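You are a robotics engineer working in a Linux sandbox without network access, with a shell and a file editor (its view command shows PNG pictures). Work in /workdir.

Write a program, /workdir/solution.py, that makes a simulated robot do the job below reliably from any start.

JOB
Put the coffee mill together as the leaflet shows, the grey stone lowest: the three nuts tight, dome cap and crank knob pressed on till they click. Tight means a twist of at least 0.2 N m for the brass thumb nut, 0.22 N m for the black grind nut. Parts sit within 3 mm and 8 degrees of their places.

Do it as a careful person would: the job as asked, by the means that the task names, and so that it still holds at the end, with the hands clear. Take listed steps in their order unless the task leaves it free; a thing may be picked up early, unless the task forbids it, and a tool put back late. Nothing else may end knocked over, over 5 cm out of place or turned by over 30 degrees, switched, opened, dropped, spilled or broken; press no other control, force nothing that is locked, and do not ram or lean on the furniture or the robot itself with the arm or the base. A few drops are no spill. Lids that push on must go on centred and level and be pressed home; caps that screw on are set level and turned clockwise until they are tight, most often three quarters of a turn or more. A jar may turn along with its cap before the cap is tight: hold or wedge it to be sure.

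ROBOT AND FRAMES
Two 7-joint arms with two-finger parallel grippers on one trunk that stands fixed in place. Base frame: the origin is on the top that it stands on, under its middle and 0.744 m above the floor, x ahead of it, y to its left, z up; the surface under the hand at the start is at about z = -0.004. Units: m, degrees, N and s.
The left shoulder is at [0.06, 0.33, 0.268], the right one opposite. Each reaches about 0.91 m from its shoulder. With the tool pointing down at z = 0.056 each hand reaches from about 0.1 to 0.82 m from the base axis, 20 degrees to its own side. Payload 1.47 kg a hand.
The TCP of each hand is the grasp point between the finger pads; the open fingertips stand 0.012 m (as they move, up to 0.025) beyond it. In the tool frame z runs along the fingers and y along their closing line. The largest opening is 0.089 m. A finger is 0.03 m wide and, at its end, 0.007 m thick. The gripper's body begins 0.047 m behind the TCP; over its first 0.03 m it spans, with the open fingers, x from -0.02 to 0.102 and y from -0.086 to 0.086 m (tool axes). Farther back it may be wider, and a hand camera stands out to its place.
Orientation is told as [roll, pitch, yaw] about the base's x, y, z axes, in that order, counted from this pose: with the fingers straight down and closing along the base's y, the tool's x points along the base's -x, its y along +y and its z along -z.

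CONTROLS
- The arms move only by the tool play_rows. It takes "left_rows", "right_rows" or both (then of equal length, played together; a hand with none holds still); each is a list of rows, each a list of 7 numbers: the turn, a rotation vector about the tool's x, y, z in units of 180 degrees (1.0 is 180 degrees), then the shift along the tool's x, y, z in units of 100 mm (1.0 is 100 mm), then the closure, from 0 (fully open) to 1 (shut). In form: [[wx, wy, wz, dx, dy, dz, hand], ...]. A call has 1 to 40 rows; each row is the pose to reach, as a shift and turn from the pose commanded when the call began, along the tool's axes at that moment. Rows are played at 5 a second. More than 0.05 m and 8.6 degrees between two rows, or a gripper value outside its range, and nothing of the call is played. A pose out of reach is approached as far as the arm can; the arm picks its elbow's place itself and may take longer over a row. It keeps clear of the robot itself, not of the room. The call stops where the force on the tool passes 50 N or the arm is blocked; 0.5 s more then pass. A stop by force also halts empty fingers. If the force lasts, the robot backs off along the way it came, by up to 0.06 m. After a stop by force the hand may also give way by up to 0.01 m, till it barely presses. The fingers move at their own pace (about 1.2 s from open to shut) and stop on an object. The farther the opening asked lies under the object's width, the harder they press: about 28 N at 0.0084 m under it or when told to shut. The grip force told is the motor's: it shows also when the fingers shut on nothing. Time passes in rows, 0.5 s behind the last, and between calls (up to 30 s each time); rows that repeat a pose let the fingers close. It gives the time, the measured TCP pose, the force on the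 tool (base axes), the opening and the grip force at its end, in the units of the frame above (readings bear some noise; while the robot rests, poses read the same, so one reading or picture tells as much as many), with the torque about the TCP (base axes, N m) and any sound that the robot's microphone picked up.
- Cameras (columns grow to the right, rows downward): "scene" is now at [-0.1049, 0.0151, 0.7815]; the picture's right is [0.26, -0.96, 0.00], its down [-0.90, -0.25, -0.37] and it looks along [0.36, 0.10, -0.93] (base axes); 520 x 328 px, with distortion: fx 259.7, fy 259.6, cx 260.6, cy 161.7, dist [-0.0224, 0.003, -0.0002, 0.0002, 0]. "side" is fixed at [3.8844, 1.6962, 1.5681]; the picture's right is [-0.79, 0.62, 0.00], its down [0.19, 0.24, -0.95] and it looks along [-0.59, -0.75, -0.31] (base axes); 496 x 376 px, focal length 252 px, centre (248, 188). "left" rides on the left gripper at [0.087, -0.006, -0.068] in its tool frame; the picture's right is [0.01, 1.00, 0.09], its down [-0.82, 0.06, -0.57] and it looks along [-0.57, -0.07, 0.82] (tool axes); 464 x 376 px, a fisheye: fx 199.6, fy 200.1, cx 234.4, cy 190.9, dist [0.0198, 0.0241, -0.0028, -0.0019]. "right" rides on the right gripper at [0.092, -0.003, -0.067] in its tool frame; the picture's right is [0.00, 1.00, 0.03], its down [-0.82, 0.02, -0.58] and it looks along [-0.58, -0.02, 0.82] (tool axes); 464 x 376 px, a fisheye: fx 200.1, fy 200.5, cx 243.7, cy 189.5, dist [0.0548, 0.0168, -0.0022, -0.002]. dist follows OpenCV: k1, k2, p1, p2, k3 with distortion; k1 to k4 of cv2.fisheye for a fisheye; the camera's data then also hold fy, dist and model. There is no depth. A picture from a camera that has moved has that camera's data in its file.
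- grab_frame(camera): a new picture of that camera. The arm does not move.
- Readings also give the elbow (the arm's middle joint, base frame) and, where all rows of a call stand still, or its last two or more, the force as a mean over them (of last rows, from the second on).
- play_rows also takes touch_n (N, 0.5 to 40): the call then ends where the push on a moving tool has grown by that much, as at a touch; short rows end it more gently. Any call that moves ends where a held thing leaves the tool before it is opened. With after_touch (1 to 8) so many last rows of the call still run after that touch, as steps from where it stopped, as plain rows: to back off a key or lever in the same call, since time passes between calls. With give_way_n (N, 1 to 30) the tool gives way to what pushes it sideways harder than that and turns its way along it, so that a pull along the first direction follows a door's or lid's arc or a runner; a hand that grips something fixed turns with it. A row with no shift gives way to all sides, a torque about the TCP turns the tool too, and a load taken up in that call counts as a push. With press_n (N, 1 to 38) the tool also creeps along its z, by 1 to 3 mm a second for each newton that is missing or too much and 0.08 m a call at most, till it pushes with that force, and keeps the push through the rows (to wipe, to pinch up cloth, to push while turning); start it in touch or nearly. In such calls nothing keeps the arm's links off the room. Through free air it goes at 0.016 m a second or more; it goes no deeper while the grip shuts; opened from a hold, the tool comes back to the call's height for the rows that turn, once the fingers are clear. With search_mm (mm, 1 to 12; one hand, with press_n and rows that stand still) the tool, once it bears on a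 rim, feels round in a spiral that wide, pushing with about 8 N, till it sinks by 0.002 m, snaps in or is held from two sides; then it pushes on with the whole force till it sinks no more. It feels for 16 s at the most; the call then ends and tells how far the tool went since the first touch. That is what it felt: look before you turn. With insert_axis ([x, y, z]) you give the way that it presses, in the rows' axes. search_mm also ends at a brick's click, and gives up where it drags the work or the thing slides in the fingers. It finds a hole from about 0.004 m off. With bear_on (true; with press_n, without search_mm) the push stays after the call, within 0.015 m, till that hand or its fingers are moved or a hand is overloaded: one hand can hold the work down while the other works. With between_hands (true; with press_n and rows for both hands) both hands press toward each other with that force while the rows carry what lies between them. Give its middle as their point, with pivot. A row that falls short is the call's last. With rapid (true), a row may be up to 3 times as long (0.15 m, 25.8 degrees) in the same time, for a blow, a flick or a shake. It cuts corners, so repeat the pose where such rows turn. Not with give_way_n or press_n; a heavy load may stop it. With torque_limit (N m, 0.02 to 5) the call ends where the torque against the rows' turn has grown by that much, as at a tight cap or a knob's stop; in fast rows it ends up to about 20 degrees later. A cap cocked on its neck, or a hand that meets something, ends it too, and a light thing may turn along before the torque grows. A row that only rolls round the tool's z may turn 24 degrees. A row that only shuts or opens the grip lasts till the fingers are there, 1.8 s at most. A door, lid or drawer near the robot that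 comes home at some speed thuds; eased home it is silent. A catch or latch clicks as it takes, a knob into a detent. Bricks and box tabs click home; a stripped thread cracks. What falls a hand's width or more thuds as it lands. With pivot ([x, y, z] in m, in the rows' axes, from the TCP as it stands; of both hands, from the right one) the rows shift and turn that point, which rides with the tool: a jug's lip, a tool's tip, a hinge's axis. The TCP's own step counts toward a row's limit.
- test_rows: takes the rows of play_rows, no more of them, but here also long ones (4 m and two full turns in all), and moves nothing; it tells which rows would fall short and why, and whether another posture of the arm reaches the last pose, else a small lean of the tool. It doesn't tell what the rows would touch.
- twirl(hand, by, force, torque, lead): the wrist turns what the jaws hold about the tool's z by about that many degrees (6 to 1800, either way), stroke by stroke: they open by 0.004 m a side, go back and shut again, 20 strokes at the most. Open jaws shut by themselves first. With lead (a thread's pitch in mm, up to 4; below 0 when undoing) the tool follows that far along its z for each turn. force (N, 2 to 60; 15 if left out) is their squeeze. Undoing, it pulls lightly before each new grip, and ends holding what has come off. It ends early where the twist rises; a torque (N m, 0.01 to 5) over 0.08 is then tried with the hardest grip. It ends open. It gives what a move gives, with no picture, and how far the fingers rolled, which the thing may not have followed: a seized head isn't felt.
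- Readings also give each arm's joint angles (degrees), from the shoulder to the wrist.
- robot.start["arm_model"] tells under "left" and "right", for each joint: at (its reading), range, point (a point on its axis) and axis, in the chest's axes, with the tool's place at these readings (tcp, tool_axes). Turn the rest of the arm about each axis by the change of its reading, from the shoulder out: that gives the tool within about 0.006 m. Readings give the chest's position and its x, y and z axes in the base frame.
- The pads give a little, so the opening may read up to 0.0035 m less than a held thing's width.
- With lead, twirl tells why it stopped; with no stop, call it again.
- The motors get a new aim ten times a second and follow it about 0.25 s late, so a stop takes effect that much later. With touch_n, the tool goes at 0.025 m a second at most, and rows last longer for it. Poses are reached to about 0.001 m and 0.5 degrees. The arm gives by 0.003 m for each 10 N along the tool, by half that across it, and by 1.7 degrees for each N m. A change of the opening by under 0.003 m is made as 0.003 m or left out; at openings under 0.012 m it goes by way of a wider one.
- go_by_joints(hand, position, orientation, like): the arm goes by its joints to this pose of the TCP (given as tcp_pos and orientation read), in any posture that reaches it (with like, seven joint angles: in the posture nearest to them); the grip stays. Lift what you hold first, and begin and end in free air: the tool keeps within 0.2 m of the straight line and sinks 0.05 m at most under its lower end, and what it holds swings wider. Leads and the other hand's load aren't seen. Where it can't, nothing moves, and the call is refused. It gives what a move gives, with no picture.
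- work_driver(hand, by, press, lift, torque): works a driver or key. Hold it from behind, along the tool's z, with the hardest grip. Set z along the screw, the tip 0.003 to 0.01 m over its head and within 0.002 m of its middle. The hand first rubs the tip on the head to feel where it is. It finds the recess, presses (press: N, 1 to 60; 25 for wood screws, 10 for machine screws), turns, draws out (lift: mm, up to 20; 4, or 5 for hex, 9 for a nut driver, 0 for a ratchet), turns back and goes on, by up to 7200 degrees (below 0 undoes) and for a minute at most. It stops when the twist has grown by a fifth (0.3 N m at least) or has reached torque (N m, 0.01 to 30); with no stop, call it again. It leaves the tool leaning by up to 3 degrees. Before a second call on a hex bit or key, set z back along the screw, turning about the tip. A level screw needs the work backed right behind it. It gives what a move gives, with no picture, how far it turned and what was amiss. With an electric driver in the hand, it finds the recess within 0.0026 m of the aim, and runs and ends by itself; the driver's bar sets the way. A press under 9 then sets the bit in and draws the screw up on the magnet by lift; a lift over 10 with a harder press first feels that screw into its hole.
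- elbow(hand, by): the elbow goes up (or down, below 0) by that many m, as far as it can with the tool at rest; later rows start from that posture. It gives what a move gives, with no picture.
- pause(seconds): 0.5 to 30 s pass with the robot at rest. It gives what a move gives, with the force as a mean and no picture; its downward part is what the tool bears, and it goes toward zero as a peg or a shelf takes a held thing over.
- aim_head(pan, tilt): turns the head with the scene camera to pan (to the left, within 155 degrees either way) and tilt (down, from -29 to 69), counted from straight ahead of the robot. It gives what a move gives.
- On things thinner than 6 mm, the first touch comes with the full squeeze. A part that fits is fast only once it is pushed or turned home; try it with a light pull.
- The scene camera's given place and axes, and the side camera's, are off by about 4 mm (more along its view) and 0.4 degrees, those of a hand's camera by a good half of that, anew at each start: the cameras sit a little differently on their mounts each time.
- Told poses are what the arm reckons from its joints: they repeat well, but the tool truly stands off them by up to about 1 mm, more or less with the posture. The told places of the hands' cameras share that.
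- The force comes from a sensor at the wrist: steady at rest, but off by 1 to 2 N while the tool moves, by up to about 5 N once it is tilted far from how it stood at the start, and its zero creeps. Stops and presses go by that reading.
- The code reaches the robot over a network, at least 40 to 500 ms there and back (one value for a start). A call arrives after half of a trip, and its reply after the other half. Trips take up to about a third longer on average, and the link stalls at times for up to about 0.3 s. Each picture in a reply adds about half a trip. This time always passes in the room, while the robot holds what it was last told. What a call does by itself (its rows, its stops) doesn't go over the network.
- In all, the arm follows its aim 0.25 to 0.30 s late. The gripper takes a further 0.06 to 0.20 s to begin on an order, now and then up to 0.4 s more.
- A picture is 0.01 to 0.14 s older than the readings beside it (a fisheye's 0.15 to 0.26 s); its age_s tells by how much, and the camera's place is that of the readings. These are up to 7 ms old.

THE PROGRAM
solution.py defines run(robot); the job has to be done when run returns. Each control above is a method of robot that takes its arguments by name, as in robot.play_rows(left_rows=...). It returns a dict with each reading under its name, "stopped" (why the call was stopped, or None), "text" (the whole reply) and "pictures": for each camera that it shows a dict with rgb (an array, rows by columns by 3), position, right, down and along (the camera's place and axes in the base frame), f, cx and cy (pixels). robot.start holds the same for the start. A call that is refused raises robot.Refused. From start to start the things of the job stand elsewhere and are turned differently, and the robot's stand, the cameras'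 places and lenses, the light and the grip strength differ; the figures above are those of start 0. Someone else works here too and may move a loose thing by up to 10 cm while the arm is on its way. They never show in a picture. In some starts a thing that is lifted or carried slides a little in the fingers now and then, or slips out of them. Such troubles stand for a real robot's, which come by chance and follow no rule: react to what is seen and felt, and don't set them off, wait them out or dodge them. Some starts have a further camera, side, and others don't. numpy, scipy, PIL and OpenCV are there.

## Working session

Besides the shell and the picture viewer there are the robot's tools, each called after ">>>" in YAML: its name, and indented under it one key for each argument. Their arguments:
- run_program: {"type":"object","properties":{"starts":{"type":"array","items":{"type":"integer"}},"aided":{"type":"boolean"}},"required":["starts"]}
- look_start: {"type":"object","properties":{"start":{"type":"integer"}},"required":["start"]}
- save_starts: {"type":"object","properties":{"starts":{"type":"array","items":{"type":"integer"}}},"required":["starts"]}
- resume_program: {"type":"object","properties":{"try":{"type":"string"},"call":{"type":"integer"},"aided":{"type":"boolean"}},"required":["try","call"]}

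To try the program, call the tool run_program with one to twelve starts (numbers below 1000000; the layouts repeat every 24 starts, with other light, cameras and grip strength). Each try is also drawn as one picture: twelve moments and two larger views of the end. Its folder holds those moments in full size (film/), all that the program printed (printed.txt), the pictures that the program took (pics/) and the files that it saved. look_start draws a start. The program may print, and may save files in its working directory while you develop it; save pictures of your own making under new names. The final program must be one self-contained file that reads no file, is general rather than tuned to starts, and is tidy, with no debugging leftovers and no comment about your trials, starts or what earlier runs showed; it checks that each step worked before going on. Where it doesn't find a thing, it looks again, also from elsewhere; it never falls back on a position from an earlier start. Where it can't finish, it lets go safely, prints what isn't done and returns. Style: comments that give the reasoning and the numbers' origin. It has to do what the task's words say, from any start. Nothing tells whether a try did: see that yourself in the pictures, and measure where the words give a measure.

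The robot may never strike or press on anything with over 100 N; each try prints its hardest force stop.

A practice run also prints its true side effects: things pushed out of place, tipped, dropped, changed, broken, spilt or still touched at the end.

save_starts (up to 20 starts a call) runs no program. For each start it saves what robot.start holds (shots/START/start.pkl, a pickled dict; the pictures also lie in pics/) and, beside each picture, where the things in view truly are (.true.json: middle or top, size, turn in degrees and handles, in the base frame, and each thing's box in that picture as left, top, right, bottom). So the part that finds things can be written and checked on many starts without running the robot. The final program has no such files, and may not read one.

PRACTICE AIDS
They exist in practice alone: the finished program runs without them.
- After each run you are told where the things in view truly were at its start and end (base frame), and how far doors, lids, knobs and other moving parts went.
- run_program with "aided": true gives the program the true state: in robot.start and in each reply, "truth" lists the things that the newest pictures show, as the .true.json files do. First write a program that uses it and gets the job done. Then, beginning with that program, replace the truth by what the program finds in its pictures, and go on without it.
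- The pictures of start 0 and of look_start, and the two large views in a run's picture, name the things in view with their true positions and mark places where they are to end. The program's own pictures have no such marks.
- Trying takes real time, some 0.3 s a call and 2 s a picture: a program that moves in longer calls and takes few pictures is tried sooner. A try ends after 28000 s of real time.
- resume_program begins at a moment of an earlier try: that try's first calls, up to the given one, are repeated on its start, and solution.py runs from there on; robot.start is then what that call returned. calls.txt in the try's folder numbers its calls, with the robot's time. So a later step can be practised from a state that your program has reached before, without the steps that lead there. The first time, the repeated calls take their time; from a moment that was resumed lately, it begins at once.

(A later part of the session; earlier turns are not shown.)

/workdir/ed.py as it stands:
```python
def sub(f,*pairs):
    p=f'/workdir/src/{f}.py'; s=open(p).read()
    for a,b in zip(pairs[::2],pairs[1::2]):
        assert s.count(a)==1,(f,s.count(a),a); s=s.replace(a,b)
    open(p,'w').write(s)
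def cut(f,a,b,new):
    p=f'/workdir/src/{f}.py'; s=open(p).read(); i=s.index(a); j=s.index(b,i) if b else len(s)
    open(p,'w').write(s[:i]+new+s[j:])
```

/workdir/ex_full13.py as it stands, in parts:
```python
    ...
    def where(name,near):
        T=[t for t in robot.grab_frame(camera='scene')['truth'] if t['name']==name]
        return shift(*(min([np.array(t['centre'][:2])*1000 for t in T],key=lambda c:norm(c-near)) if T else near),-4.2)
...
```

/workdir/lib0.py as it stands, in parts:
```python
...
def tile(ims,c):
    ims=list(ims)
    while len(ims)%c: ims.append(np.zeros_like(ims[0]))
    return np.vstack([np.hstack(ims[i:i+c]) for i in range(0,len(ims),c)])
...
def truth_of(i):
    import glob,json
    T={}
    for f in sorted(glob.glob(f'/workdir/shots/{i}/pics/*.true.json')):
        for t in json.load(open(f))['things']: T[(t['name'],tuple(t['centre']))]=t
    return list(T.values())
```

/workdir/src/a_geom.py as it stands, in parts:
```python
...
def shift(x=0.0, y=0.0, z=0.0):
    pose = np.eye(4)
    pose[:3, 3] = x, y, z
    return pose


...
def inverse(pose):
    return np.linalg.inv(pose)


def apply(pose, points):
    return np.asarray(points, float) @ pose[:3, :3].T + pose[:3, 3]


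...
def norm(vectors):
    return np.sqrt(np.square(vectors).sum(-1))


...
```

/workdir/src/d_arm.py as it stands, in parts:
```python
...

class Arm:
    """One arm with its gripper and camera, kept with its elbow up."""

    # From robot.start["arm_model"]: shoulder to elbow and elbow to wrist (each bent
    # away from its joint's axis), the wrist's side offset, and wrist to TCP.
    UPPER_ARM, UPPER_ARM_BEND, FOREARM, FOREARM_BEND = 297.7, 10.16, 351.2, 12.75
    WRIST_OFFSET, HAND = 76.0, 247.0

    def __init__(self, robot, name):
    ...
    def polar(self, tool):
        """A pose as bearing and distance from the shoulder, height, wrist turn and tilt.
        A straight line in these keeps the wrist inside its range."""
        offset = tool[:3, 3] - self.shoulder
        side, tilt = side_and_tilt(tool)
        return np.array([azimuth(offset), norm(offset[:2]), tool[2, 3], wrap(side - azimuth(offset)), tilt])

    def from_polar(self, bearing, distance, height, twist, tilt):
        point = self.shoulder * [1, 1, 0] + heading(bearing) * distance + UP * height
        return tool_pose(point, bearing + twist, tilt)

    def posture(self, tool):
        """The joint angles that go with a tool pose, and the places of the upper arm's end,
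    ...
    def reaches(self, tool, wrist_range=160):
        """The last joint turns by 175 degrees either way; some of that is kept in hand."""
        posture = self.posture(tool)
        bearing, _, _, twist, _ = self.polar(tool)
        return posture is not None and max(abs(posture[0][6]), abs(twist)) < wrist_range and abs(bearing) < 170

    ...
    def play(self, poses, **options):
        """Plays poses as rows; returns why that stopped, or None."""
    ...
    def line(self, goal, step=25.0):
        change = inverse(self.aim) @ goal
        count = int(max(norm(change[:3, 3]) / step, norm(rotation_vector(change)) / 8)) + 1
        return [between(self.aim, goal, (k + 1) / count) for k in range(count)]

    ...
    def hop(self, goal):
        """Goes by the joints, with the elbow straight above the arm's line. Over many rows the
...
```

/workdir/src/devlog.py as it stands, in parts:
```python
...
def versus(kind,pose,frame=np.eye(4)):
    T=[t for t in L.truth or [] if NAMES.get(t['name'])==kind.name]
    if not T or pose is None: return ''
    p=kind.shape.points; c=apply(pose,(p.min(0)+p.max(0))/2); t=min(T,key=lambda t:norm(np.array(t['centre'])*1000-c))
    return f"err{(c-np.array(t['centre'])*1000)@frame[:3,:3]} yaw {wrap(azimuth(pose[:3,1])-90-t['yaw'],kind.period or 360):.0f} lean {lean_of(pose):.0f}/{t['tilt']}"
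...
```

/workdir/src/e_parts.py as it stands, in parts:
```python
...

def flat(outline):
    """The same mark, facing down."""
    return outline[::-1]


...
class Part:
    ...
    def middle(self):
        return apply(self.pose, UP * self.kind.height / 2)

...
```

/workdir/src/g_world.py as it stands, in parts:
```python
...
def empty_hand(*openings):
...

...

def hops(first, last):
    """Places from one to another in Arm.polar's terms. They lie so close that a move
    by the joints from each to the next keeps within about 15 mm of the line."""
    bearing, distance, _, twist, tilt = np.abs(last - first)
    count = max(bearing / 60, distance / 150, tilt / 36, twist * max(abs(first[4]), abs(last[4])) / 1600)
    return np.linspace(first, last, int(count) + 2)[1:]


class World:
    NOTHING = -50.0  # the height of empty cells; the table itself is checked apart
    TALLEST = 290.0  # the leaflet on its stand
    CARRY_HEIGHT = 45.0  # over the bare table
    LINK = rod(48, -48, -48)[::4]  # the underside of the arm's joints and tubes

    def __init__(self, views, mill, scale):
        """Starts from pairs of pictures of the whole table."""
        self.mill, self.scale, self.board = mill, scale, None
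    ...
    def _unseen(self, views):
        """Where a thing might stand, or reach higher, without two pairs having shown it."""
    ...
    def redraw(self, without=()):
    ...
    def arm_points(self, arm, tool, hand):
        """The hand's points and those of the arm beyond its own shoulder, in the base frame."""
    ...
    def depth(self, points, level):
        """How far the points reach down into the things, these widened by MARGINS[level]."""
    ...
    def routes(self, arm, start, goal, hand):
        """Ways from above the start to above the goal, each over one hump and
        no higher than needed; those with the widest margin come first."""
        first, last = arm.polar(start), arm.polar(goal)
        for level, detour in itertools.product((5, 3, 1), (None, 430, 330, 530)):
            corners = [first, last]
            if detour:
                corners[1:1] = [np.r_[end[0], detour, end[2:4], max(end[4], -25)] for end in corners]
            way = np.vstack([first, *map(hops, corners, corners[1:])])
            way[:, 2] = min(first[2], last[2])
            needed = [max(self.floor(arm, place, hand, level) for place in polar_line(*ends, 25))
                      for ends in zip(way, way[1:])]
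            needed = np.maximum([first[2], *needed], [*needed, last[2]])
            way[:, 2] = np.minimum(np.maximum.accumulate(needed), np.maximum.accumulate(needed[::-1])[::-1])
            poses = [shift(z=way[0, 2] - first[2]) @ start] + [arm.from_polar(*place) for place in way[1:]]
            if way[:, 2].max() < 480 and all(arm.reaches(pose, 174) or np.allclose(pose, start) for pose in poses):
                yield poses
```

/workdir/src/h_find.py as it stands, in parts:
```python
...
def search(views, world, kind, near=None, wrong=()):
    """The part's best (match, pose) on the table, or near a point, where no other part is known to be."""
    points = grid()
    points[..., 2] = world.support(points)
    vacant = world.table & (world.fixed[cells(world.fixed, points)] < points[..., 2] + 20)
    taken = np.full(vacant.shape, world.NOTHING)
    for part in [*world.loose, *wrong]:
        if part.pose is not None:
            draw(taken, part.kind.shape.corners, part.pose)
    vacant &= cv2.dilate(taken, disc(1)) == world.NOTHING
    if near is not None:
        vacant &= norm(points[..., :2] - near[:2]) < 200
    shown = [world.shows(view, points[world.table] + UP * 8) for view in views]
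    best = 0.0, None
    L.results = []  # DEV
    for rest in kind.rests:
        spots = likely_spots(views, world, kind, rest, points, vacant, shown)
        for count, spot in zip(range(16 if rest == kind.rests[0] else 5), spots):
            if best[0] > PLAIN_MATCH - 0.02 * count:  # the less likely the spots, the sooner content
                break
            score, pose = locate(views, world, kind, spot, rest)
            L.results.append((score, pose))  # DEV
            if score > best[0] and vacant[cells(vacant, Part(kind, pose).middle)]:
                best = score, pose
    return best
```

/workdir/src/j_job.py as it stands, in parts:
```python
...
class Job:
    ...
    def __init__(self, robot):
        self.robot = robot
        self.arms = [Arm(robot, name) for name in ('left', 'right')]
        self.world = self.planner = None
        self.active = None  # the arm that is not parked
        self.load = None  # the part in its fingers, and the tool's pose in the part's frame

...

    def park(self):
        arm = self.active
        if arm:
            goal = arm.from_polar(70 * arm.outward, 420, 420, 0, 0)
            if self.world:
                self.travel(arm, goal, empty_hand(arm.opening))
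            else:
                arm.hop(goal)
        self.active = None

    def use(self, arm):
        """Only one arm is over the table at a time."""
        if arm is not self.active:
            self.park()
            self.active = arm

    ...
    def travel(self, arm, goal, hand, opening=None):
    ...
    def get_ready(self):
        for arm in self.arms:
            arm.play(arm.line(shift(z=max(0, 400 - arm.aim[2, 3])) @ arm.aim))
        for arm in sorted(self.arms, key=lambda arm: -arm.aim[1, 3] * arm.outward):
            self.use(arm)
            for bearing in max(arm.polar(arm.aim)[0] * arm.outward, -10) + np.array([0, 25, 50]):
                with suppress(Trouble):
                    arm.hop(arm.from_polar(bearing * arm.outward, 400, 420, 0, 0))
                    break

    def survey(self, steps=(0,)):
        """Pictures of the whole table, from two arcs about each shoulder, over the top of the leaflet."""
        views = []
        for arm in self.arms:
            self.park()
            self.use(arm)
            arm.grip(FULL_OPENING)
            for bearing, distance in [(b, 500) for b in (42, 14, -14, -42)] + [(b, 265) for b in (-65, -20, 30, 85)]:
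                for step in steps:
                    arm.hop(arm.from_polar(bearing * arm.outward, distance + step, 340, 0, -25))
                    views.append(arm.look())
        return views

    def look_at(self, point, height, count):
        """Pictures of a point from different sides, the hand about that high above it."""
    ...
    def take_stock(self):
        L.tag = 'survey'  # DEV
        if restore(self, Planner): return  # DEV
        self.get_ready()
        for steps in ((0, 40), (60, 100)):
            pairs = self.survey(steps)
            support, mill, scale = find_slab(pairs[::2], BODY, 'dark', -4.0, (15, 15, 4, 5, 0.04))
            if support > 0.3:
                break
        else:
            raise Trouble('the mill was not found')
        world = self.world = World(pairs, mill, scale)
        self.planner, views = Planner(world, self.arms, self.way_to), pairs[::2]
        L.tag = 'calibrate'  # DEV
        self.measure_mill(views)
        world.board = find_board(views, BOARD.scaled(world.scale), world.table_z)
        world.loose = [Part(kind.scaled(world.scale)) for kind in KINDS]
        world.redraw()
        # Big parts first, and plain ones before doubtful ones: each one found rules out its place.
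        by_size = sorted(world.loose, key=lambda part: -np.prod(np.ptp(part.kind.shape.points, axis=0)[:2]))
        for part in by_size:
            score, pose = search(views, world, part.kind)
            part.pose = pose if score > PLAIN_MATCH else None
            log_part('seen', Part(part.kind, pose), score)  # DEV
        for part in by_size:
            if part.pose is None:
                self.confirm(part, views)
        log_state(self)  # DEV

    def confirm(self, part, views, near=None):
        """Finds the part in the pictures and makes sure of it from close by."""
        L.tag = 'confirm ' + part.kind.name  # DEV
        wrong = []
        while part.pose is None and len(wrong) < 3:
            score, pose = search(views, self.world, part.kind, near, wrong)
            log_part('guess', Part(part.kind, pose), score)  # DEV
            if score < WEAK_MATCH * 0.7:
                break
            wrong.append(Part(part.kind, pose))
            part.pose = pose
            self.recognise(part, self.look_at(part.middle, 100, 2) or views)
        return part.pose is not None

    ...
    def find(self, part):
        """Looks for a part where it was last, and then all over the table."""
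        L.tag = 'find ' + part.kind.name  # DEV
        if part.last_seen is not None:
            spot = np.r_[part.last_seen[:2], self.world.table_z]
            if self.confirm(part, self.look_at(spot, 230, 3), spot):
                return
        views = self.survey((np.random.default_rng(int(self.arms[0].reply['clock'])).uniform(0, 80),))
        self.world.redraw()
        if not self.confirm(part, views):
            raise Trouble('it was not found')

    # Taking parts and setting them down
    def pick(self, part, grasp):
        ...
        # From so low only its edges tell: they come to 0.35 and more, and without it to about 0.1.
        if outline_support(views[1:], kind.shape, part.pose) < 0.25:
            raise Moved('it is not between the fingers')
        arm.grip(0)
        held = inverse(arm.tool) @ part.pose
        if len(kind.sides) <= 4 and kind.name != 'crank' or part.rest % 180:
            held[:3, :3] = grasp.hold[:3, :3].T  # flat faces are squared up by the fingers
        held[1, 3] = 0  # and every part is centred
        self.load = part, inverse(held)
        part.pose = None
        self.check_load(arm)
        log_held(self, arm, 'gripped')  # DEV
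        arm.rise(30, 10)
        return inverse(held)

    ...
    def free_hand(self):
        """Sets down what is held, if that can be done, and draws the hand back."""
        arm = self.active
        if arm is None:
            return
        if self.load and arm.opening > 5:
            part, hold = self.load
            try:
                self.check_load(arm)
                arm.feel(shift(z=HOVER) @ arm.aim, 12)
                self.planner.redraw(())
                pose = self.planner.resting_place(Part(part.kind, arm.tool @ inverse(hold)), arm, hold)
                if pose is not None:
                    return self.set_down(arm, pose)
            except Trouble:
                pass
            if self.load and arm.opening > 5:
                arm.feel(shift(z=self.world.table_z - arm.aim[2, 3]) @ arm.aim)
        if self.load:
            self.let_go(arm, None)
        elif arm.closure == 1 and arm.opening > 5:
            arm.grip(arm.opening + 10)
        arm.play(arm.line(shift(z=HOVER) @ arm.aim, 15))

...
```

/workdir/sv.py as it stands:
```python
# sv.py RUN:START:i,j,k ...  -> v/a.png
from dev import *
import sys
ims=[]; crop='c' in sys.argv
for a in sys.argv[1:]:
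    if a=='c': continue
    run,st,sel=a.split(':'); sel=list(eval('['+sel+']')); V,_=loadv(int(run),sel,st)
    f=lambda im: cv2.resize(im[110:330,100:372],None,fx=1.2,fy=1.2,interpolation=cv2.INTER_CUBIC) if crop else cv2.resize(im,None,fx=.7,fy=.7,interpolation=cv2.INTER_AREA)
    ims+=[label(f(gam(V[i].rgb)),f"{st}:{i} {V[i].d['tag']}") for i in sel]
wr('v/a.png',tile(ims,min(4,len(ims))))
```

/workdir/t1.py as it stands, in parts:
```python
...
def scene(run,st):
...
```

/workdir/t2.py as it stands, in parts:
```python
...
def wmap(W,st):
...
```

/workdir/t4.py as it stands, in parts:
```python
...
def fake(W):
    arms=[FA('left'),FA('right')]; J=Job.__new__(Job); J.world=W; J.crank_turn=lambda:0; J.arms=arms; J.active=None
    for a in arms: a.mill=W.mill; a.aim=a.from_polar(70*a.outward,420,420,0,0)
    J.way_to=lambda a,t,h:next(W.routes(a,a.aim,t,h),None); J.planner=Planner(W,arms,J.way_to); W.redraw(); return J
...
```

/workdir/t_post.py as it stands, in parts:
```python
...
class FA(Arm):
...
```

View /workdir/v/a.png

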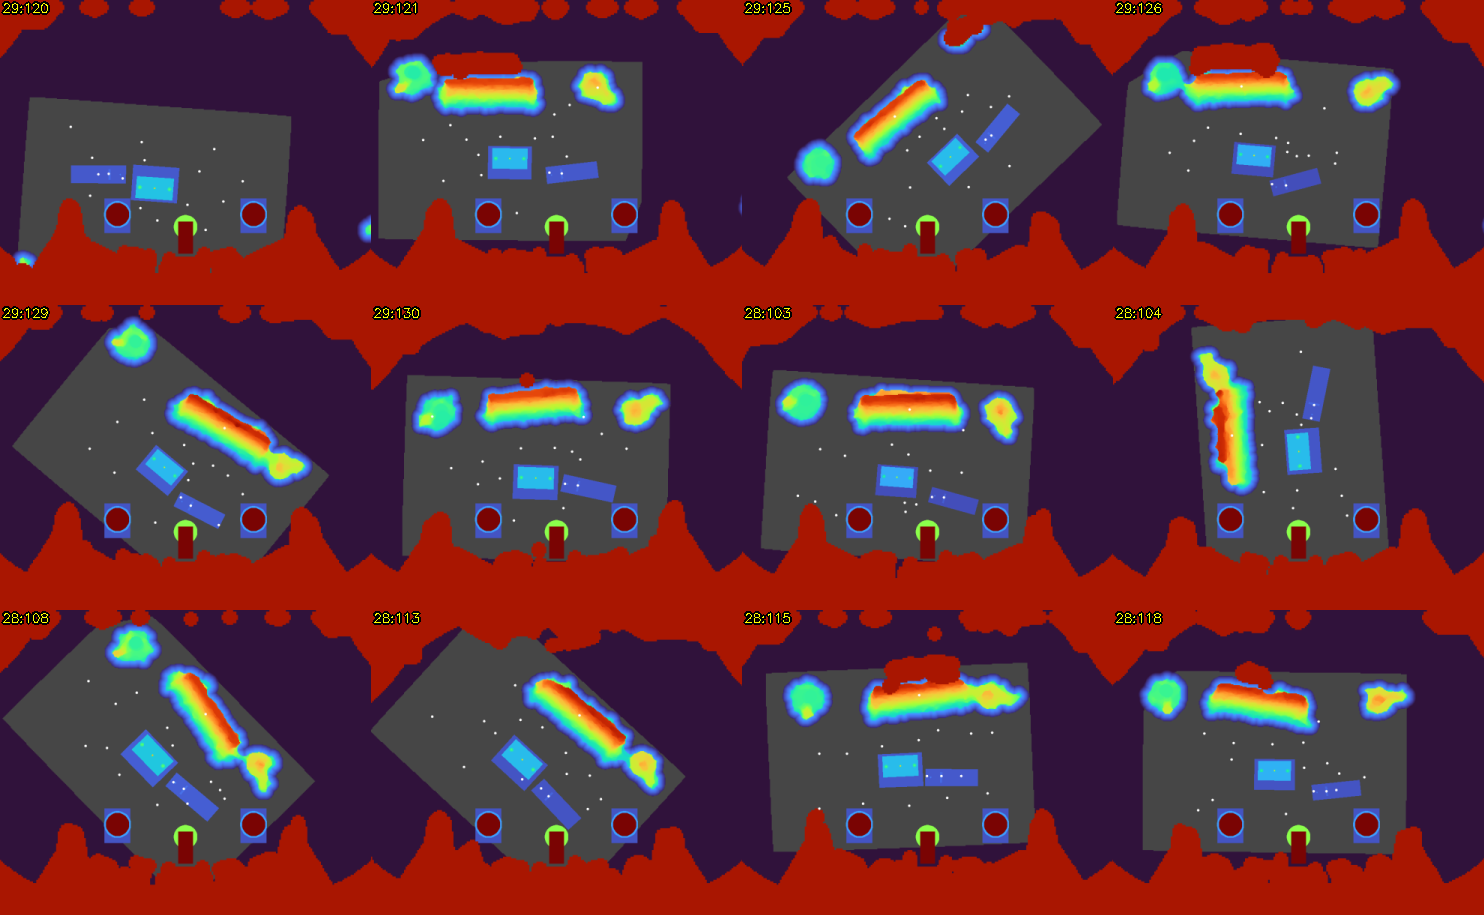

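```bash
cd /workdir && sed -n '/^class View/,/def slides/p' src/c_view.py | head -120; cat > t14.py <<'E'
from t2 import *
from t_post import FA
V,w=scene(29,121); w.redraw(); ims=[]
base=[(b,500,0) for b in (42,14,-14,-42)]
for S in (base+[(-65,265,0),(-20,265,0),(30,265,0),(65,300,90),(120,300,-90)],base+[(-65,265,-50),(-20,265,0),(30,265,0),(55,300,90),(120,300,-90)],base+[(-65,265,-70),(-30,265,-30),(20,265,30),(55,300,90),(120,300,-90)]):
    vs=[]
    for v0,name in ((V[0],'left'),(V[16],'right')):
        a=FA(name)
        for b,r,t in S:
            v=copy.copy(v0); v.tool=a.from_polar(b*a.outward,r,340,t*a.outward,-25); vs.append(v); p=a.posture(v.tool)
            if name=='left' and r<400: print(b,r,t,p and p[0].round())
    w.charts[0]=np.maximum(w.fixed,np.where(w._unseen(vs),290,-50)); ims.append(wmap(w,19))
wr('v/a.png',tile(ims,3))
E
python t14.py
```

```text
class View:
    """One picture. That of a hand's camera follows the arm's `mount`, so a later
    calibration of the mount corrects earlier pictures too."""

    def __init__(self, picture, arm=None):
        self.arm = arm
        self.told = np.eye(4)
        axes = np.array([picture['right'], picture['down'], picture['along']], float).T
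        self.told[:3, :3] = Rotation.from_matrix(axes).as_matrix()
        self.told[:3, 3] = np.array(picture['position']) * 1000
        self.focal = np.array([picture['f'], picture.get('fy', picture['f'])])
        self.centre = np.array([picture['cx'], picture['cy']])
        self.distortion = np.r_[picture.get('dist', []), np.zeros(5)]
        self.fisheye = picture.get('model') == 'fisheye'
        self.rgb = np.asarray(picture['rgb'], np.uint8)
        self.opening = arm.opening if arm else None

    @property
    def tool(self):
        return self.told @ inverse(self.arm.told_mount)

    @property
    def camera(self):
        return self.tool @ self.arm.mount if self.arm else self.told

    def project(self, points):
        """Pixels of points that are given in the camera's frame."""
        across = np.hypot(points[..., 0], points[..., 1]) + 1e-9
        angle = np.arctan2(across, points[..., 2])
        k = self.distortion
        if self.fisheye:
            radius = angle * np.polyval([k[3], k[2], k[1], k[0], 1], angle ** 2)
        else:
            slope = np.tan(np.minimum(angle, 1.1))
            radius = slope * np.polyval([k[4], k[1], k[0], 1], slope ** 2)
        radius = np.where(angle < 1.4, radius, 9.0)
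        return points[..., :2] * (radius / across)[..., None] * self.focal + self.centre

    def pixels(self, points):
        """Pixels of points that are given in the base frame."""
        return self.project(apply(inverse(self.camera), points))

    def slides(self, point, offsets):Traceback (most recent call last):
  File "/workdir/t14.py", line 10, in <module>
    v=copy.copy(v0); v.tool=a.from_polar(b*a.outward,r,340,t*a.outward,-25); vs.append(v); p=a.posture(v.tool)
                     ^^^^^^
AttributeError: property 'tool' of 'View' object has no setter
```

View /workdir/v/a.png

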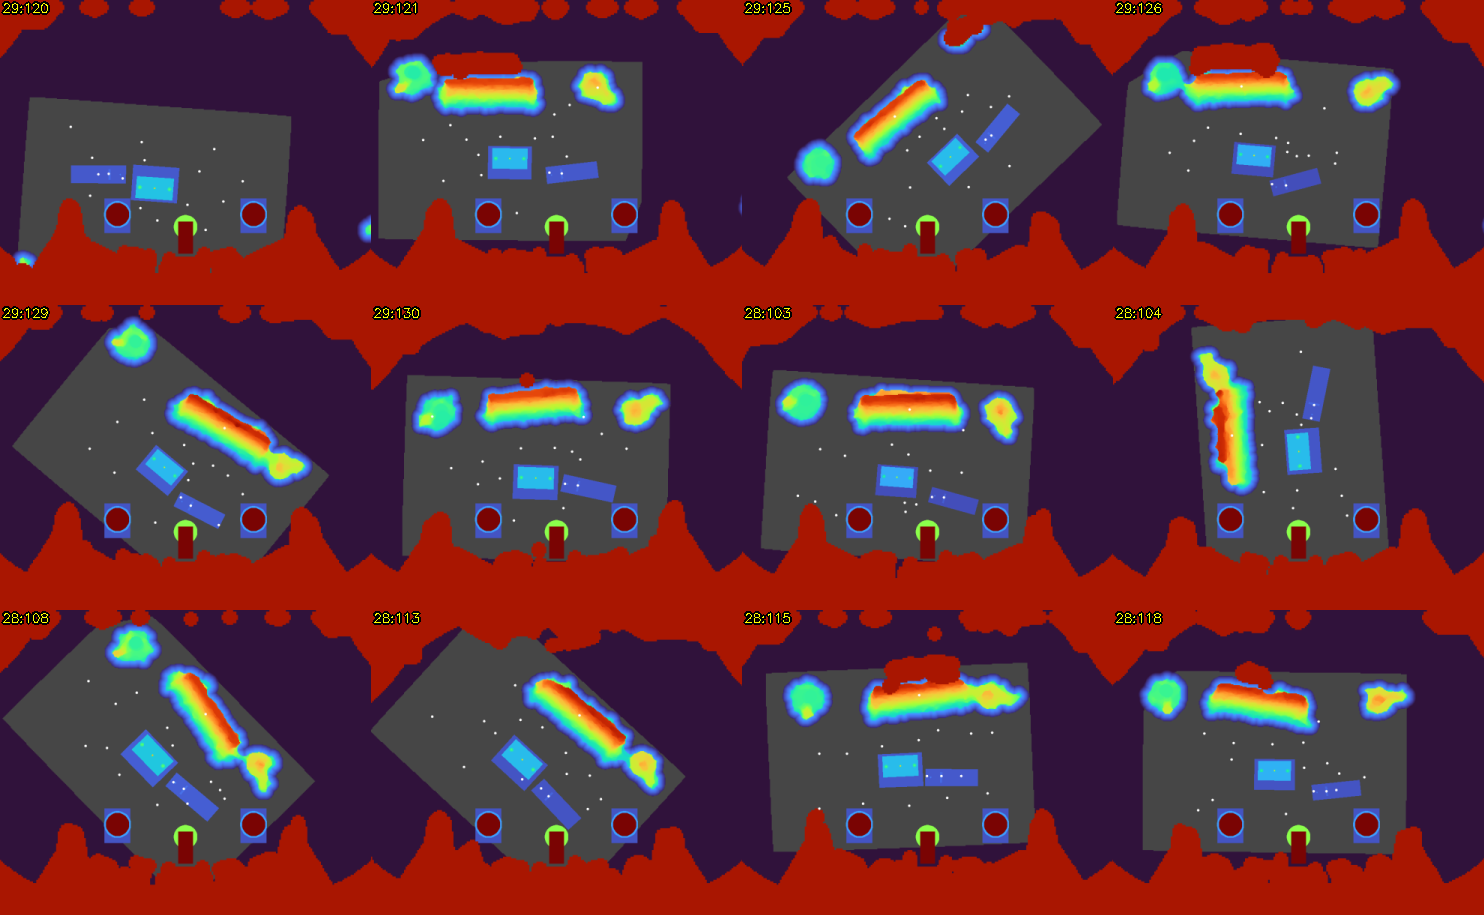

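```bash
cd /workdir && sed -i 's/v.tool=a.from_polar(b\*a.outward,r,340,t\*a.outward,-25);/v.told=a.from_polar(b*a.outward,r,340,t*a.outward,-25)@v.arm.told_mount;/' t14.py && python t14.py
```

```text
-65 265 0 [ 65. -66.   0. 153.   0.  68.  -0.]
-20 265 0 [ 20. -66.   0. 153.   0.  68.  -0.]
30 265 0 [-30. -66.   0. 153.   0.  68.   0.]
65 300 90 [-46. -31.   0. 129. -24.  91. 111.]
120 300 -90 [-139.  -31.    0.  129.   24.   91. -111.]
-65 265 -50 [ 44. -54.   0. 145.  24.  81. -73.]
-20 265 0 [ 20. -66.   0. 153.   0.  68.  -0.]
30 265 0 [-30. -66.   0. 153.   0.  68.   0.]
55 300 90 [-36. -31.   0. 129. -24.  91. 111.]
120 300 -90 [-139.  -31.    0.  129.   24.   91. -111.]
-65 265 -70 [ 42. -46.   0. 139.  25.  88. -94.]
-30 265 -30 [ 16. -61.   0. 150.  18.  74. -47.]
20 265 30 [ -6. -61.   0. 150. -18.  74.  47.]
55 300 90 [-36. -31.   0. 129. -24.  91. 111.]
120 300 -90 [-139.  -31.    0.  129.   24.   91. -111.]
```

View /workdir/v/a.png

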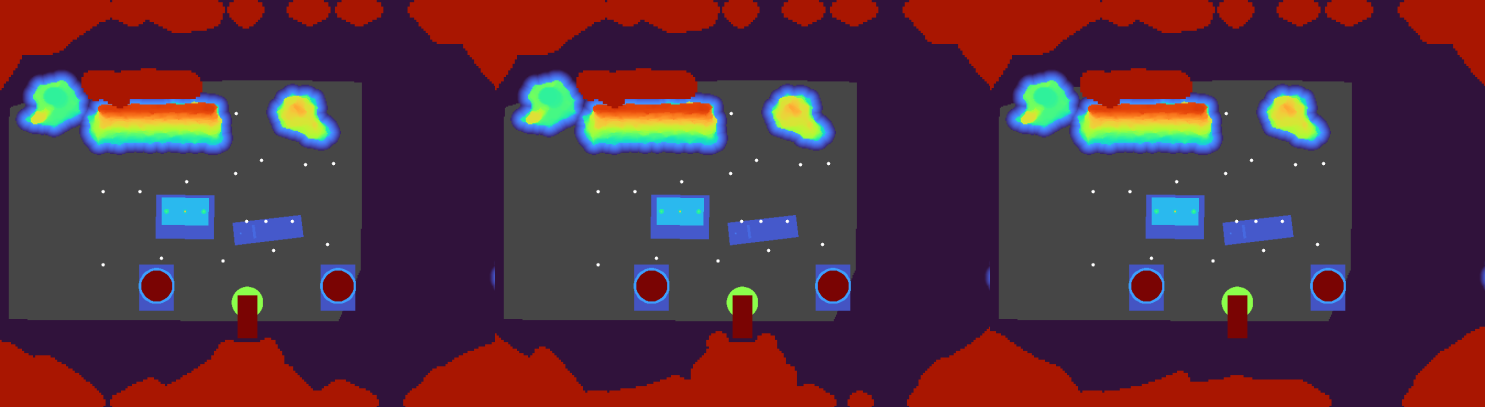

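```bash
cd /workdir && python crop.py 29:120:sleeve 29:126:sleeve && cp v/a.png v/b.png && python sv.py c 29:126:49,50 && python -c "
from dev import *
a,b=cv2.imread('v/a.png'),cv2.imread('v/b.png'); c=np.zeros((a.shape[0]+b.shape[0],b.shape[1],3),np.uint8); c[:b.shape[0]]=b; c[b.shape[0]:,:a.shape[1]]=a; cv2.imwrite('v/a.png',c)"; sed -n '/def slides/,$p' src/c_view.py; sed -n '1,/^class View/p' src/c_view.py
```

```text
    def slides(self, point, offsets):
        """How far what is about a point moves in the picture when it moves by each of the offsets."""
        return (self.pixels(point + offsets) - self.pixels(point))[..., None, :]

    def outline(self, points):
        """The outline in the picture of a convex solid (camera frame)."""
        share = np.linspace(0, 1, 5)[:, None, None, None]
        dense = (points[:, None] * share + points[None] * (1 - share)).reshape(-1, 3)
        dense = dense[dense[:, 2] > 0.18 * norm(dense)]
        return cv2.convexHull(self.project(dense).round().astype(np.int32)) if len(dense) else None

    def blank(self, mask, points):
        outline = self.outline(points)
        if outline is not None:
            cv2.fillConvexPoly(mask, outline, 0)

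    @cached_property
    def valid(self):
        """1 where the picture shows neither the lens's black rim nor the own gripper."""
        valid = np.ones(self.rgb.shape[:2], np.uint8)
        if self.arm:
            rows, columns = np.indices(valid.shape)
            radius = np.hypot(columns - self.centre[0], rows - self.centre[1]).astype(int)
            lit = ndimage.mean(self.rgb.max(2) > 30, radius, np.arange(radius.max()))
            valid[radius > np.flatnonzero(lit > 0.2).max(initial=0) - 3] = 0
            for solid in gripper_solids(self.opening):
                self.blank(valid, apply(inverse(self.arm.mount), solid))
        return cv2.erode(valid, np.ones((5, 5), np.uint8), borderValue=0)

    @cached_property
    def _colours(self):
        """Per pixel (ln red/green, ln blue/green, ln brightness), and how much it looks like
        the table top. Each picture has its own cast and exposure; the table gives both."""
        logs = np.log(cv2.GaussianBlur(self.rgb.astype(np.float32), (0, 0), 0.7) + 10)
        colour = logs @ np.array([[1, -1, 0], [0, -1, 1], [0.4, 0.5, 0.1]], np.float32).T
        # Of all that lies between the arms' far reaches, the table is the bluest green.
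        line = np.tan(np.linspace(-1, 1, 60))
        rays = np.stack(np.meshgrid(line, line, 1.0), axis=-1).reshape(-1, 3) @ self.told[:3, :3].T
        ground = self.told[:3, 3] + rays * self.told[2, 3] / np.maximum(-rays[:, 2:], 0.01)
        pixels = self.pixels(ground[(np.abs(ground[:, :2] - [300, 0]) < [400, 800]).all(1)])
        seen = np.r_[sample(colour, pixels[self.free(pixels)]), [[*TABLE_TINT, 4.6]]]
        seen = seen[seen[:, 2] > np.percentile(seen[:, 2], 70) - 0.8]
        blueness = 0.4 * seen[:, 1] - seen[:, 0]
        table = np.median(seen[blueness >= np.percentile(blueness, 90) - 0.12], axis=0)
        colour += np.float32([*TABLE_TINT, 0] - table)
        # 1 at the table's own tint and beyond, 0 at grey; other hues and deep shade count less.
        tint = TABLE_TINT / (TABLE_TINT @ TABLE_TINT)
        along, aside = colour[..., :2] @ tint, np.abs(colour[..., :2] @ [tint[1], -tint[0]])
        likeness = np.clip((along - 0.3) / 0.35, 0, 1) * np.clip((0.75 - aside) / 0.3, 0, 1)
        return colour, (likeness * np.clip((colour[..., 2] + 1.5) / 0.4, 0, 1)).astype(np.float32)

    @property
    def colour(self):
        return self._colours[0]

    @property
    def table(self):
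        return self._colours[1]

    def likeness(self, pixels, material):
        """How much the pixels look like the material, from 0 to 1."""
        table = sample(self.table, pixels)
        if material == 'table':
            return table
        mean, spread = TINTS[material]
        distance = (((sample(self.colour, pixels) - mean) / spread) ** 2).sum(-1)
        return (1 - table) / (1 + (distance / 8) ** 2)  # 19 in 20 pixels lie under 8

    def free(self, pixels):
        return sample(self.valid, pixels, cv2.INTER_NEAREST) > 0

    @cached_property
    def slopes(self):
        """Gradients of brightness and two colour differences, relative to the local
        brightness, so that edges count alike in light and shade."""
        mix = np.array([[0.3, 0.55, 0.15], [0.7, -0.7, 0], [0.25, 0.25, -0.5]], np.float32)
        image = cv2.GaussianBlur(self.rgb.astype(np.float32) @ mix.T, (0, 0), 0.6)
        level = (cv2.GaussianBlur(image[..., 0], (0, 0), 6) + 40)[..., None]
        return [cv2.Scharr(image, -1, *d) / 32 / level for d in ((1, 0), (0, 1))]

    def slope_along(self, pixels, directions, how=cv2.INTER_LINEAR):
        across, down = (sample(slope, pixels, how) for slope in self.slopes)
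        return norm(across * directions[..., :1] + down * directions[..., 1:])


@dataclass
class Trace:
    """The edges of a shape that show in one picture."""
    index: np.ndarray
    pixels: np.ndarray
    normals: np.ndarray
    weights: np.ndarray


def trace(view, shape, to_camera, blockers=()):
    """blockers: (shape, its pose in the camera's frame) of what may stand in front."""
    index = shape.edges_seen(inverse(to_camera)[:3, 3])
    points = apply(to_camera, shape.edge[index])
    pixels = view.project(points)
    keep = view.free(pixels)
    for other, pose in blockers:
        back = inverse(pose)
        keep &= ~other.hides(apply(back, points), back[:3, 3])
    index, points, pixels = index[keep], points[keep], pixels[keep]
    along = view.project(points + shape.tangent[index] @ to_camera[:3, :3].T) - pixels
    # A sample speaks for the pixels along its piece of edge, three at the most.
    weights = np.minimum(norm(along) * shape.length[index], 3) / 3
    return Trace(index, pixels, unit(along)[:, ::-1] * [1, -1], weights)


EDGE_SLOPE = 0.035  # relative slope of an edge that counts half; grain gives about a third of it


def nearest_edges(view, found, reach):
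    """For each traced point the offset (pixels) to the best edge within reach, and its strength."""
    steps = np.arange(-reach - 0.5, reach + 0.51, 0.5)
    normals = found.normals[:, None]
    slope = view.slope_along(found.pixels[:, None] + steps[:, None] * normals, normals, cv2.INTER_CUBIC)
    inner = slope[:, 1:-1]
    peaks = (inner >= slope[:, :-2]) & (inner > slope[:, 2:])
    best = (inner * peaks * np.exp(-(steps[1:-1] / reach) ** 2)).argmax(1)
    rows = np.arange(len(best))
    before, peak, after = (slope[rows, best + k] for k in range(3))
    offset = steps[best + 1] + 0.25 * np.clip((after - before) / (2 * peak - before - after + 1e-9), -1, 1)
    return offset, peaks[rows, best] * peak ** 2 / (peak ** 2 + EDGE_SLOPE ** 2)


def fit(sights, spread, reaches=(4, 3, 2, 1.5, 1.5), start=0.0):
    """Robust Gauss-Newton fit of parameters that are expected about 0 with the given spread.

    sights(parameters) lists (view, shape, pose in the camera's frame, blockers)."""
    spread = np.asarray(spread, float)
    values = np.zeros(len(spread)) + start
    for reach in reaches:
        normal, gradient = np.diag(spread ** -2), -values / spread ** 2
        nudged = [sights(values + step) for step in np.diag(spread * 0.01)]
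        for k, (view, shape, to_camera, blockers) in enumerate(sights(values)):
            found = trace(view, shape, to_camera, blockers)
            if len(found.index) < 4:
                continue
            offset, strength = nearest_edges(view, found, reach)
            moved = np.array([apply(other[k][2], shape.edge[found.index]) for other in nudged])
            rates = ((view.project(moved) - found.pixels) * found.normals).sum(2).T / (spread * 0.01)
            # Cauchy weights; one edge point is good to about 0.4 pixels.
            weights = found.weights * strength / (1 + (offset / (0.35 * reach)) ** 2) / 0.4 ** 2
            normal = normal + rates.T @ (rates * weights[:, None])
            gradient = gradient + rates.T @ (weights * offset)
        values = values + np.linalg.solve(normal, gradient)
    return values


def outline_support(views, shape, pose, offsets=np.zeros(3), blockers=()):
    """How well the pictures' edges run along the shape's (-1 to 1), with the pose moved by each of the offsets."""
    total, count = 0.0, 4.0
    for view in views:
        back = inverse(view.camera)
        found = trace(view, shape, back @ pose, [(other, back @ where) for other, where in blockers])
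        pixels = found.pixels + view.slides(pose[:3, 3], offsets)
        across = view.slope_along(pixels, found.normals) ** 2
        along = view.slope_along(pixels, found.normals[:, ::-1] * [1, -1]) ** 2
        total = total + (across - along) / (across + along + EDGE_SLOPE ** 2) @ found.weights
        count += found.weights.sum()
    return total / count
from b_shape import *  # DEV

# ----------------------------------------------------------------------------
# Pictures, and fitting shapes to their edges
# ----------------------------------------------------------------------------

FULL_OPENING = 88.8

# View.colour of the table, and its mean and spread on each material, measured against the white gripper.
TABLE_TINT = np.array([-0.28, 0.0])
TINTS = {
    'black': ((-0.02, -0.02, -1.0), (0.12, 0.09, 0.4)),
    'brass': ((0.03, -0.55, 0.0), (0.11, 0.2, 0.7)),
    'lit brass': ((0.05, -0.48, 0.6), (0.11, 0.2, 0.22)),
    'copper': ((0.4, -0.48, 0.1), (0.17, 0.2, 0.45)),
    'dark': ((0.35, -0.2, -0.95), (0.2, 0.17, 0.4)),
    'grey': ((-0.02, 0.03, -0.4), (0.09, 0.07, 0.3)),
    'red': ((0.75, -0.08, -0.35), (0.28, 0.12, 0.35)),
    'steel': ((0.0, -0.01, 0.5), (0.1, 0.1, 0.3)),
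    'white': ((0.0, -0.01, 0.5), (0.08, 0.08, 0.4)),
    'wood': ((0.37, -0.42, -0.5), (0.18, 0.22, 0.6)),
}


def fingertip(opening):
    """How far the fingertips stand beyond the TCP. The fingers swing on 55 mm
    links, which gives the stated 12 mm when open and 25 mm at the most."""
    return np.sqrt(55 ** 2 - (opening / 2 - 9) ** 2) - 29.9


def gripper_solids(opening):
    """The palm and the fingers in the tool frame, measured with the other hand's camera."""
    finger = (np.r_[rectangle(-15, 15, 0, 7, 0), rectangle(-15, 15, 0, 13, -12),
                    rectangle(-15, 15, 0, 15, -42)],
              np.r_[rectangle(-15, 15, 4, 15, -35), box(-15, 15, 4, 42, -75, -58)])
    palm = np.r_[rectangle(-20, 20, -48, 48, -46), rectangle(-27, 27, -55, 55, -52),
                 rectangle(-35, 35, -55, 55, -110)]
    return [palm] + [(solid + [0, opening / 2, fingertip(opening)]) * [1, sign, 1]
                     for solid in finger for sign in (1, -1)]


def sample(image, pixels, how=cv2.INTER_LINEAR):
    """The image's values at pixel places of any array shape."""
    flat = np.clip(pixels.reshape(-1, 2), -9, 9999).astype(np.float32)
    padded = np.zeros((len(flat) // 256 + 1, 256, 2), np.float32)
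    padded.reshape(-1, 2)[:len(flat)] = flat
    values = cv2.remap(image, padded, None, how).reshape((-1,) + image.shape[2:])
    return values[:len(flat)].reshape(pixels.shape[:-1] + image.shape[2:])


class View:
```

View /workdir/v/a.png

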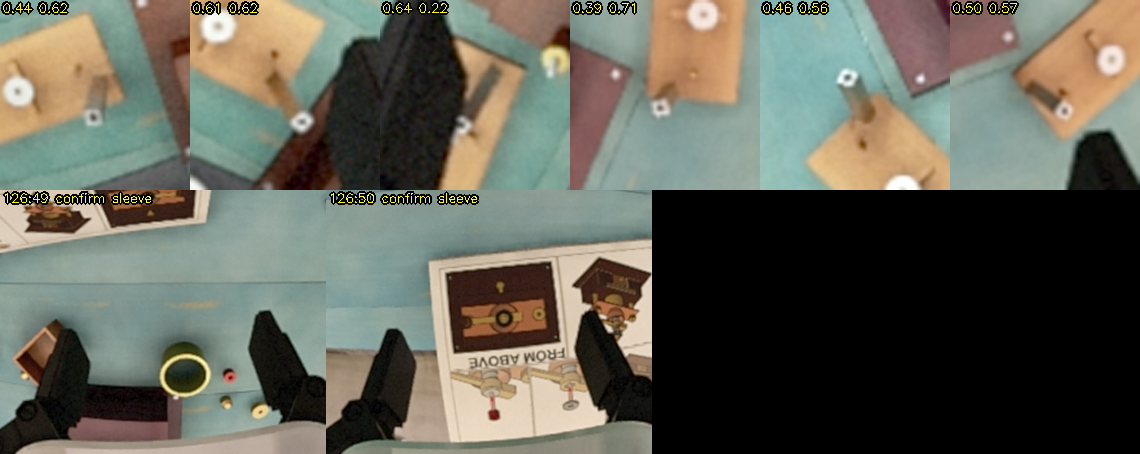

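```bash
cd /workdir && python - <<'E'
from ed import *
# hops move to the arm's file
cut('g_world','def hops(','class World','')
sub('d_arm',"class Arm:",'''def hops(first, last):
    """Places from one to another in Arm.polar's terms. They lie so close that a move
    by the joints from each to the next keeps within about 15 mm of the line."""
    bearing, distance, _, twist, tilt = np.abs(last - first)
    count = max(bearing / 60, distance / 150, tilt / 36, twist * max(abs(first[4]), abs(last[4])) / 1600)
    return np.linspace(first, last, int(count) + 2)[1:]


class Arm:''')
open('src/d_arm.py','a').write('''
    def sweep(self, bearing, distance, height, twist=0, tilt=0):
        """Goes to a place above all things. The angles count away from the robot's middle."""
        place = np.array([bearing * self.outward, distance, height, twist * self.outward, tilt])
        for place in hops(self.polar(self.aim), place):
            self.hop(self.from_polar(*place))
''')
cut('j_job','    def park(self)','    def use(self','''    def park(self):
        arm = self.active
        if arm and self.world:
            bearing, distance, height = self.PARK
            self.travel(arm, arm.from_polar(bearing * arm.outward, distance, height, 0, 0), empty_hand(arm.opening))
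        elif arm:
            arm.sweep(*self.PARK)
        self.active = None

''')
sub('j_job',"    ROTOR =","""    # Bearing, distance and height of an idle hand. The shoulder's link juts out to the
    # arm's inner side; with the arm turned this far back it is out of the other one's way.
    PARK = 135, 400, 420
    ROTOR =""",
"arm.hop(arm.from_polar(bearing * arm.outward, 400, 420, 0, 0))\n                    break","arm.hop(arm.from_polar(bearing * arm.outward, *self.PARK[1:], 0, 0))\n                    break",
"""            for bearing, distance in [(b, 500) for b in (42, 14, -14, -42)] + [(b, 265) for b in (-65, -20, 30, 85)]:
                for step in steps:
                    arm.hop(arm.from_polar(bearing * arm.outward, distance + step, 340, 0, -25))
""","""            for bearing, distance, twist in self.OUTLOOKS:
                for step in steps:
                    arm.sweep(bearing, distance + step, World.TALLEST + 50, twist, -25)
""",
"    ROTOR =","""    # Bearing, distance and wrist turn for the survey. The hand hides what is behind its
    # camera, so it is turned to and fro until every place shows from at least two of them.
    OUTLOOKS = ((42, 500, 0), (14, 500, 0), (-14, 500, 0), (-42, 500, 0),
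                (-65, 265, -70), (-30, 265, -30), (20, 265, 30), (55, 300, 90), (120, 300, -90))
    ROTOR =""",
"""        arm.play(arm.line(shift(z=HOVER) @ arm.aim, 15))""","""        if arm.aim[2, 3] < World.TALLEST - HOVER:
            arm.play(arm.line(shift(z=HOVER) @ arm.aim, 15))""",
"""            if part.pose is None:
                self.confirm(part, views)
        log_state""","""            if part.kind.name in ON_BOARD and world.board is not None:
                self.confirm(part, views, (apply(world.board, [ON_BOARD[part.kind.name] * world.scale, 0, 0]), 35))
            self.confirm(part, views)
        log_state""",
"if self.confirm(part, self.look_at(spot, 230, 3), spot):","if self.confirm(part, self.look_at(spot, 230, 3), (spot, 200)):",
"""        wrong = []
        while part.pose is None and len(wrong) < 3:
            score, pose = search(views, self.world, part.kind, near, wrong)""","""        wrong = []
        while part.pose is None and len(wrong) < 3:
            score, pose = search(views, self.world, part.kind, near, wrong + self.decoys)""",
"""        self.load = None  # the part in""","""        self.decoys = []  # what was taken for a part, but was not there to be gripped
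        self.load = None  # the part in""",
"""        self.load = part, inverse(held)
        part.pose = None
""","""        self.load = part, inverse(held)
        if arm.opening < 3 and kind.name != 'washer':  # the thin washer is easily missed
            self.decoys.append(Part(kind, part.pose))
        part.pose = None
""",
"""        if not self.confirm(part, views):
            raise""","""        if not self.confirm(part, views):
            self.decoys = []
            raise""")
sub('h_find',"vacant &= norm(points[..., :2] - near[:2]) < 200","vacant &= norm(points[..., :2] - near[0][:2]) < near[1]",
'"""The part\'s best (match, pose) on the table, or near a point, where no other part is known to be."""','"""The part\'s best (match, pose) where no other part is known to be; near: (point, radius)."""')
sub('e_parts',"\n\ndef flat(","ON_BOARD = {'sleeve': -100, 'washer': -50}  # the peg and the rib are meant for these, so they are sought there first\n\n\ndef flat(")
sub('g_world',"""            if way[:, 2].max() < 480 and all(arm.reaches(pose, 174) or np.allclose(pose, start) for pose in poses):
                yield poses""","""            # Raising the hand does not raise the upper arm, so that is checked again.
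            if way[:, 2].max() < 520 and all(
                    arm.reaches(pose, 174) and self.depth(self.arm_points(arm, pose, hand[:1]), level) < 0
                    or np.allclose(pose, start) for pose in poses):
                yield poses""")
E
sed -i 's/a.from_polar(70\*a.outward,420,420,0,0)/a.from_polar(135*a.outward,400,420,0,0)/' t4.py
cat > t15.py <<'E'
from t1 import *
for a in sys.argv[1:]:
    run,st=map(int,a.split(':')); V,W=scene(run,st); W.redraw(); out=[]
    for p in W.loose:
        if p.kind.name in ON_BOARD:
            p.pose=None; q,p.pose=search(V[::2],W,p.kind,(apply(W.board,[ON_BOARD[p.kind.name]*W.scale,0,0]),35)); L.truth=lib0.truth_of(st%24)
            out.append(f'{p.kind.name} {q:.2f} '+versus(p.kind,p.pose))
    print(st,*out)
E
python t15.py 29:120 29:126 29:121 28:103 28:104 28:108 28:115 28:118; timeout 400 python t4.py 29:120 29:123 29:130
```

```text
120 sleeve 0.43 err[-0.15 -0.11 -0.94] yaw -3 lean 0/0 washer 0.74 err[-1.06 -0.71 -0.65] yaw -87 lean 0/0
126 sleeve 0.33 err[ 0.38 -0.06  0.02] yaw -3 lean 0/0 washer 0.84 err[0.43 0.4  0.36] yaw -121 lean 0/0
121 sleeve 0.45 err[ 0.76 -0.13 -0.33] yaw 4 lean 0/0 washer 0.85 err[ 0.96 -0.05 -0.15] yaw 73 lean 0/0
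103 sleeve 0.40 err[0.58 1.23 0.31] yaw -2 lean 0/0 washer 0.85 err[-0.5   1.17  0.44] yaw 111 lean 0/0
104 sleeve 0.47 err[ 0.32 -0.28 -0.77] yaw -3 lean 0/0 washer 0.83 err[0.17 0.18 0.14] yaw 19 lean 0/0
108 sleeve 0.35 err[ 0.31  0.71 -1.01] yaw 6 lean 0/0 washer 0.85 err[-0.15  0.56 -0.86] yaw -73 lean 0/0
115 sleeve 0.18 err[-0.37  0.58 -0.08] yaw 6 lean 0/0 washer 0.51 err[0.28 0.88 0.59] yaw -123 lean 0/0
118 sleeve 0.32 err[ 0.48 -0.24 -0.14] yaw 1 lean 0/0 washer 0.85 err[ 0.23  0.07 -0.17] yaw 84 lean 0/0
120 knob>T l c1 r295 t0, drawer NONE 1s, grey s>T l c13 r441 t-45 12s, sleeve NONE 1s, l140, thumb >T l c0 r482 t0, r130, washer>T l c22 r198 t-15, washer r c21 r321 t0, l280, cap NONE 8s, knob>T r c2 r509 t25>-53
123 l130, l130, l280, knob NONE 1s
130 drawer>T l c4 r146 t25, r140, l130, spacer l c5 r369 t0, l280, knob NONE 0s
```

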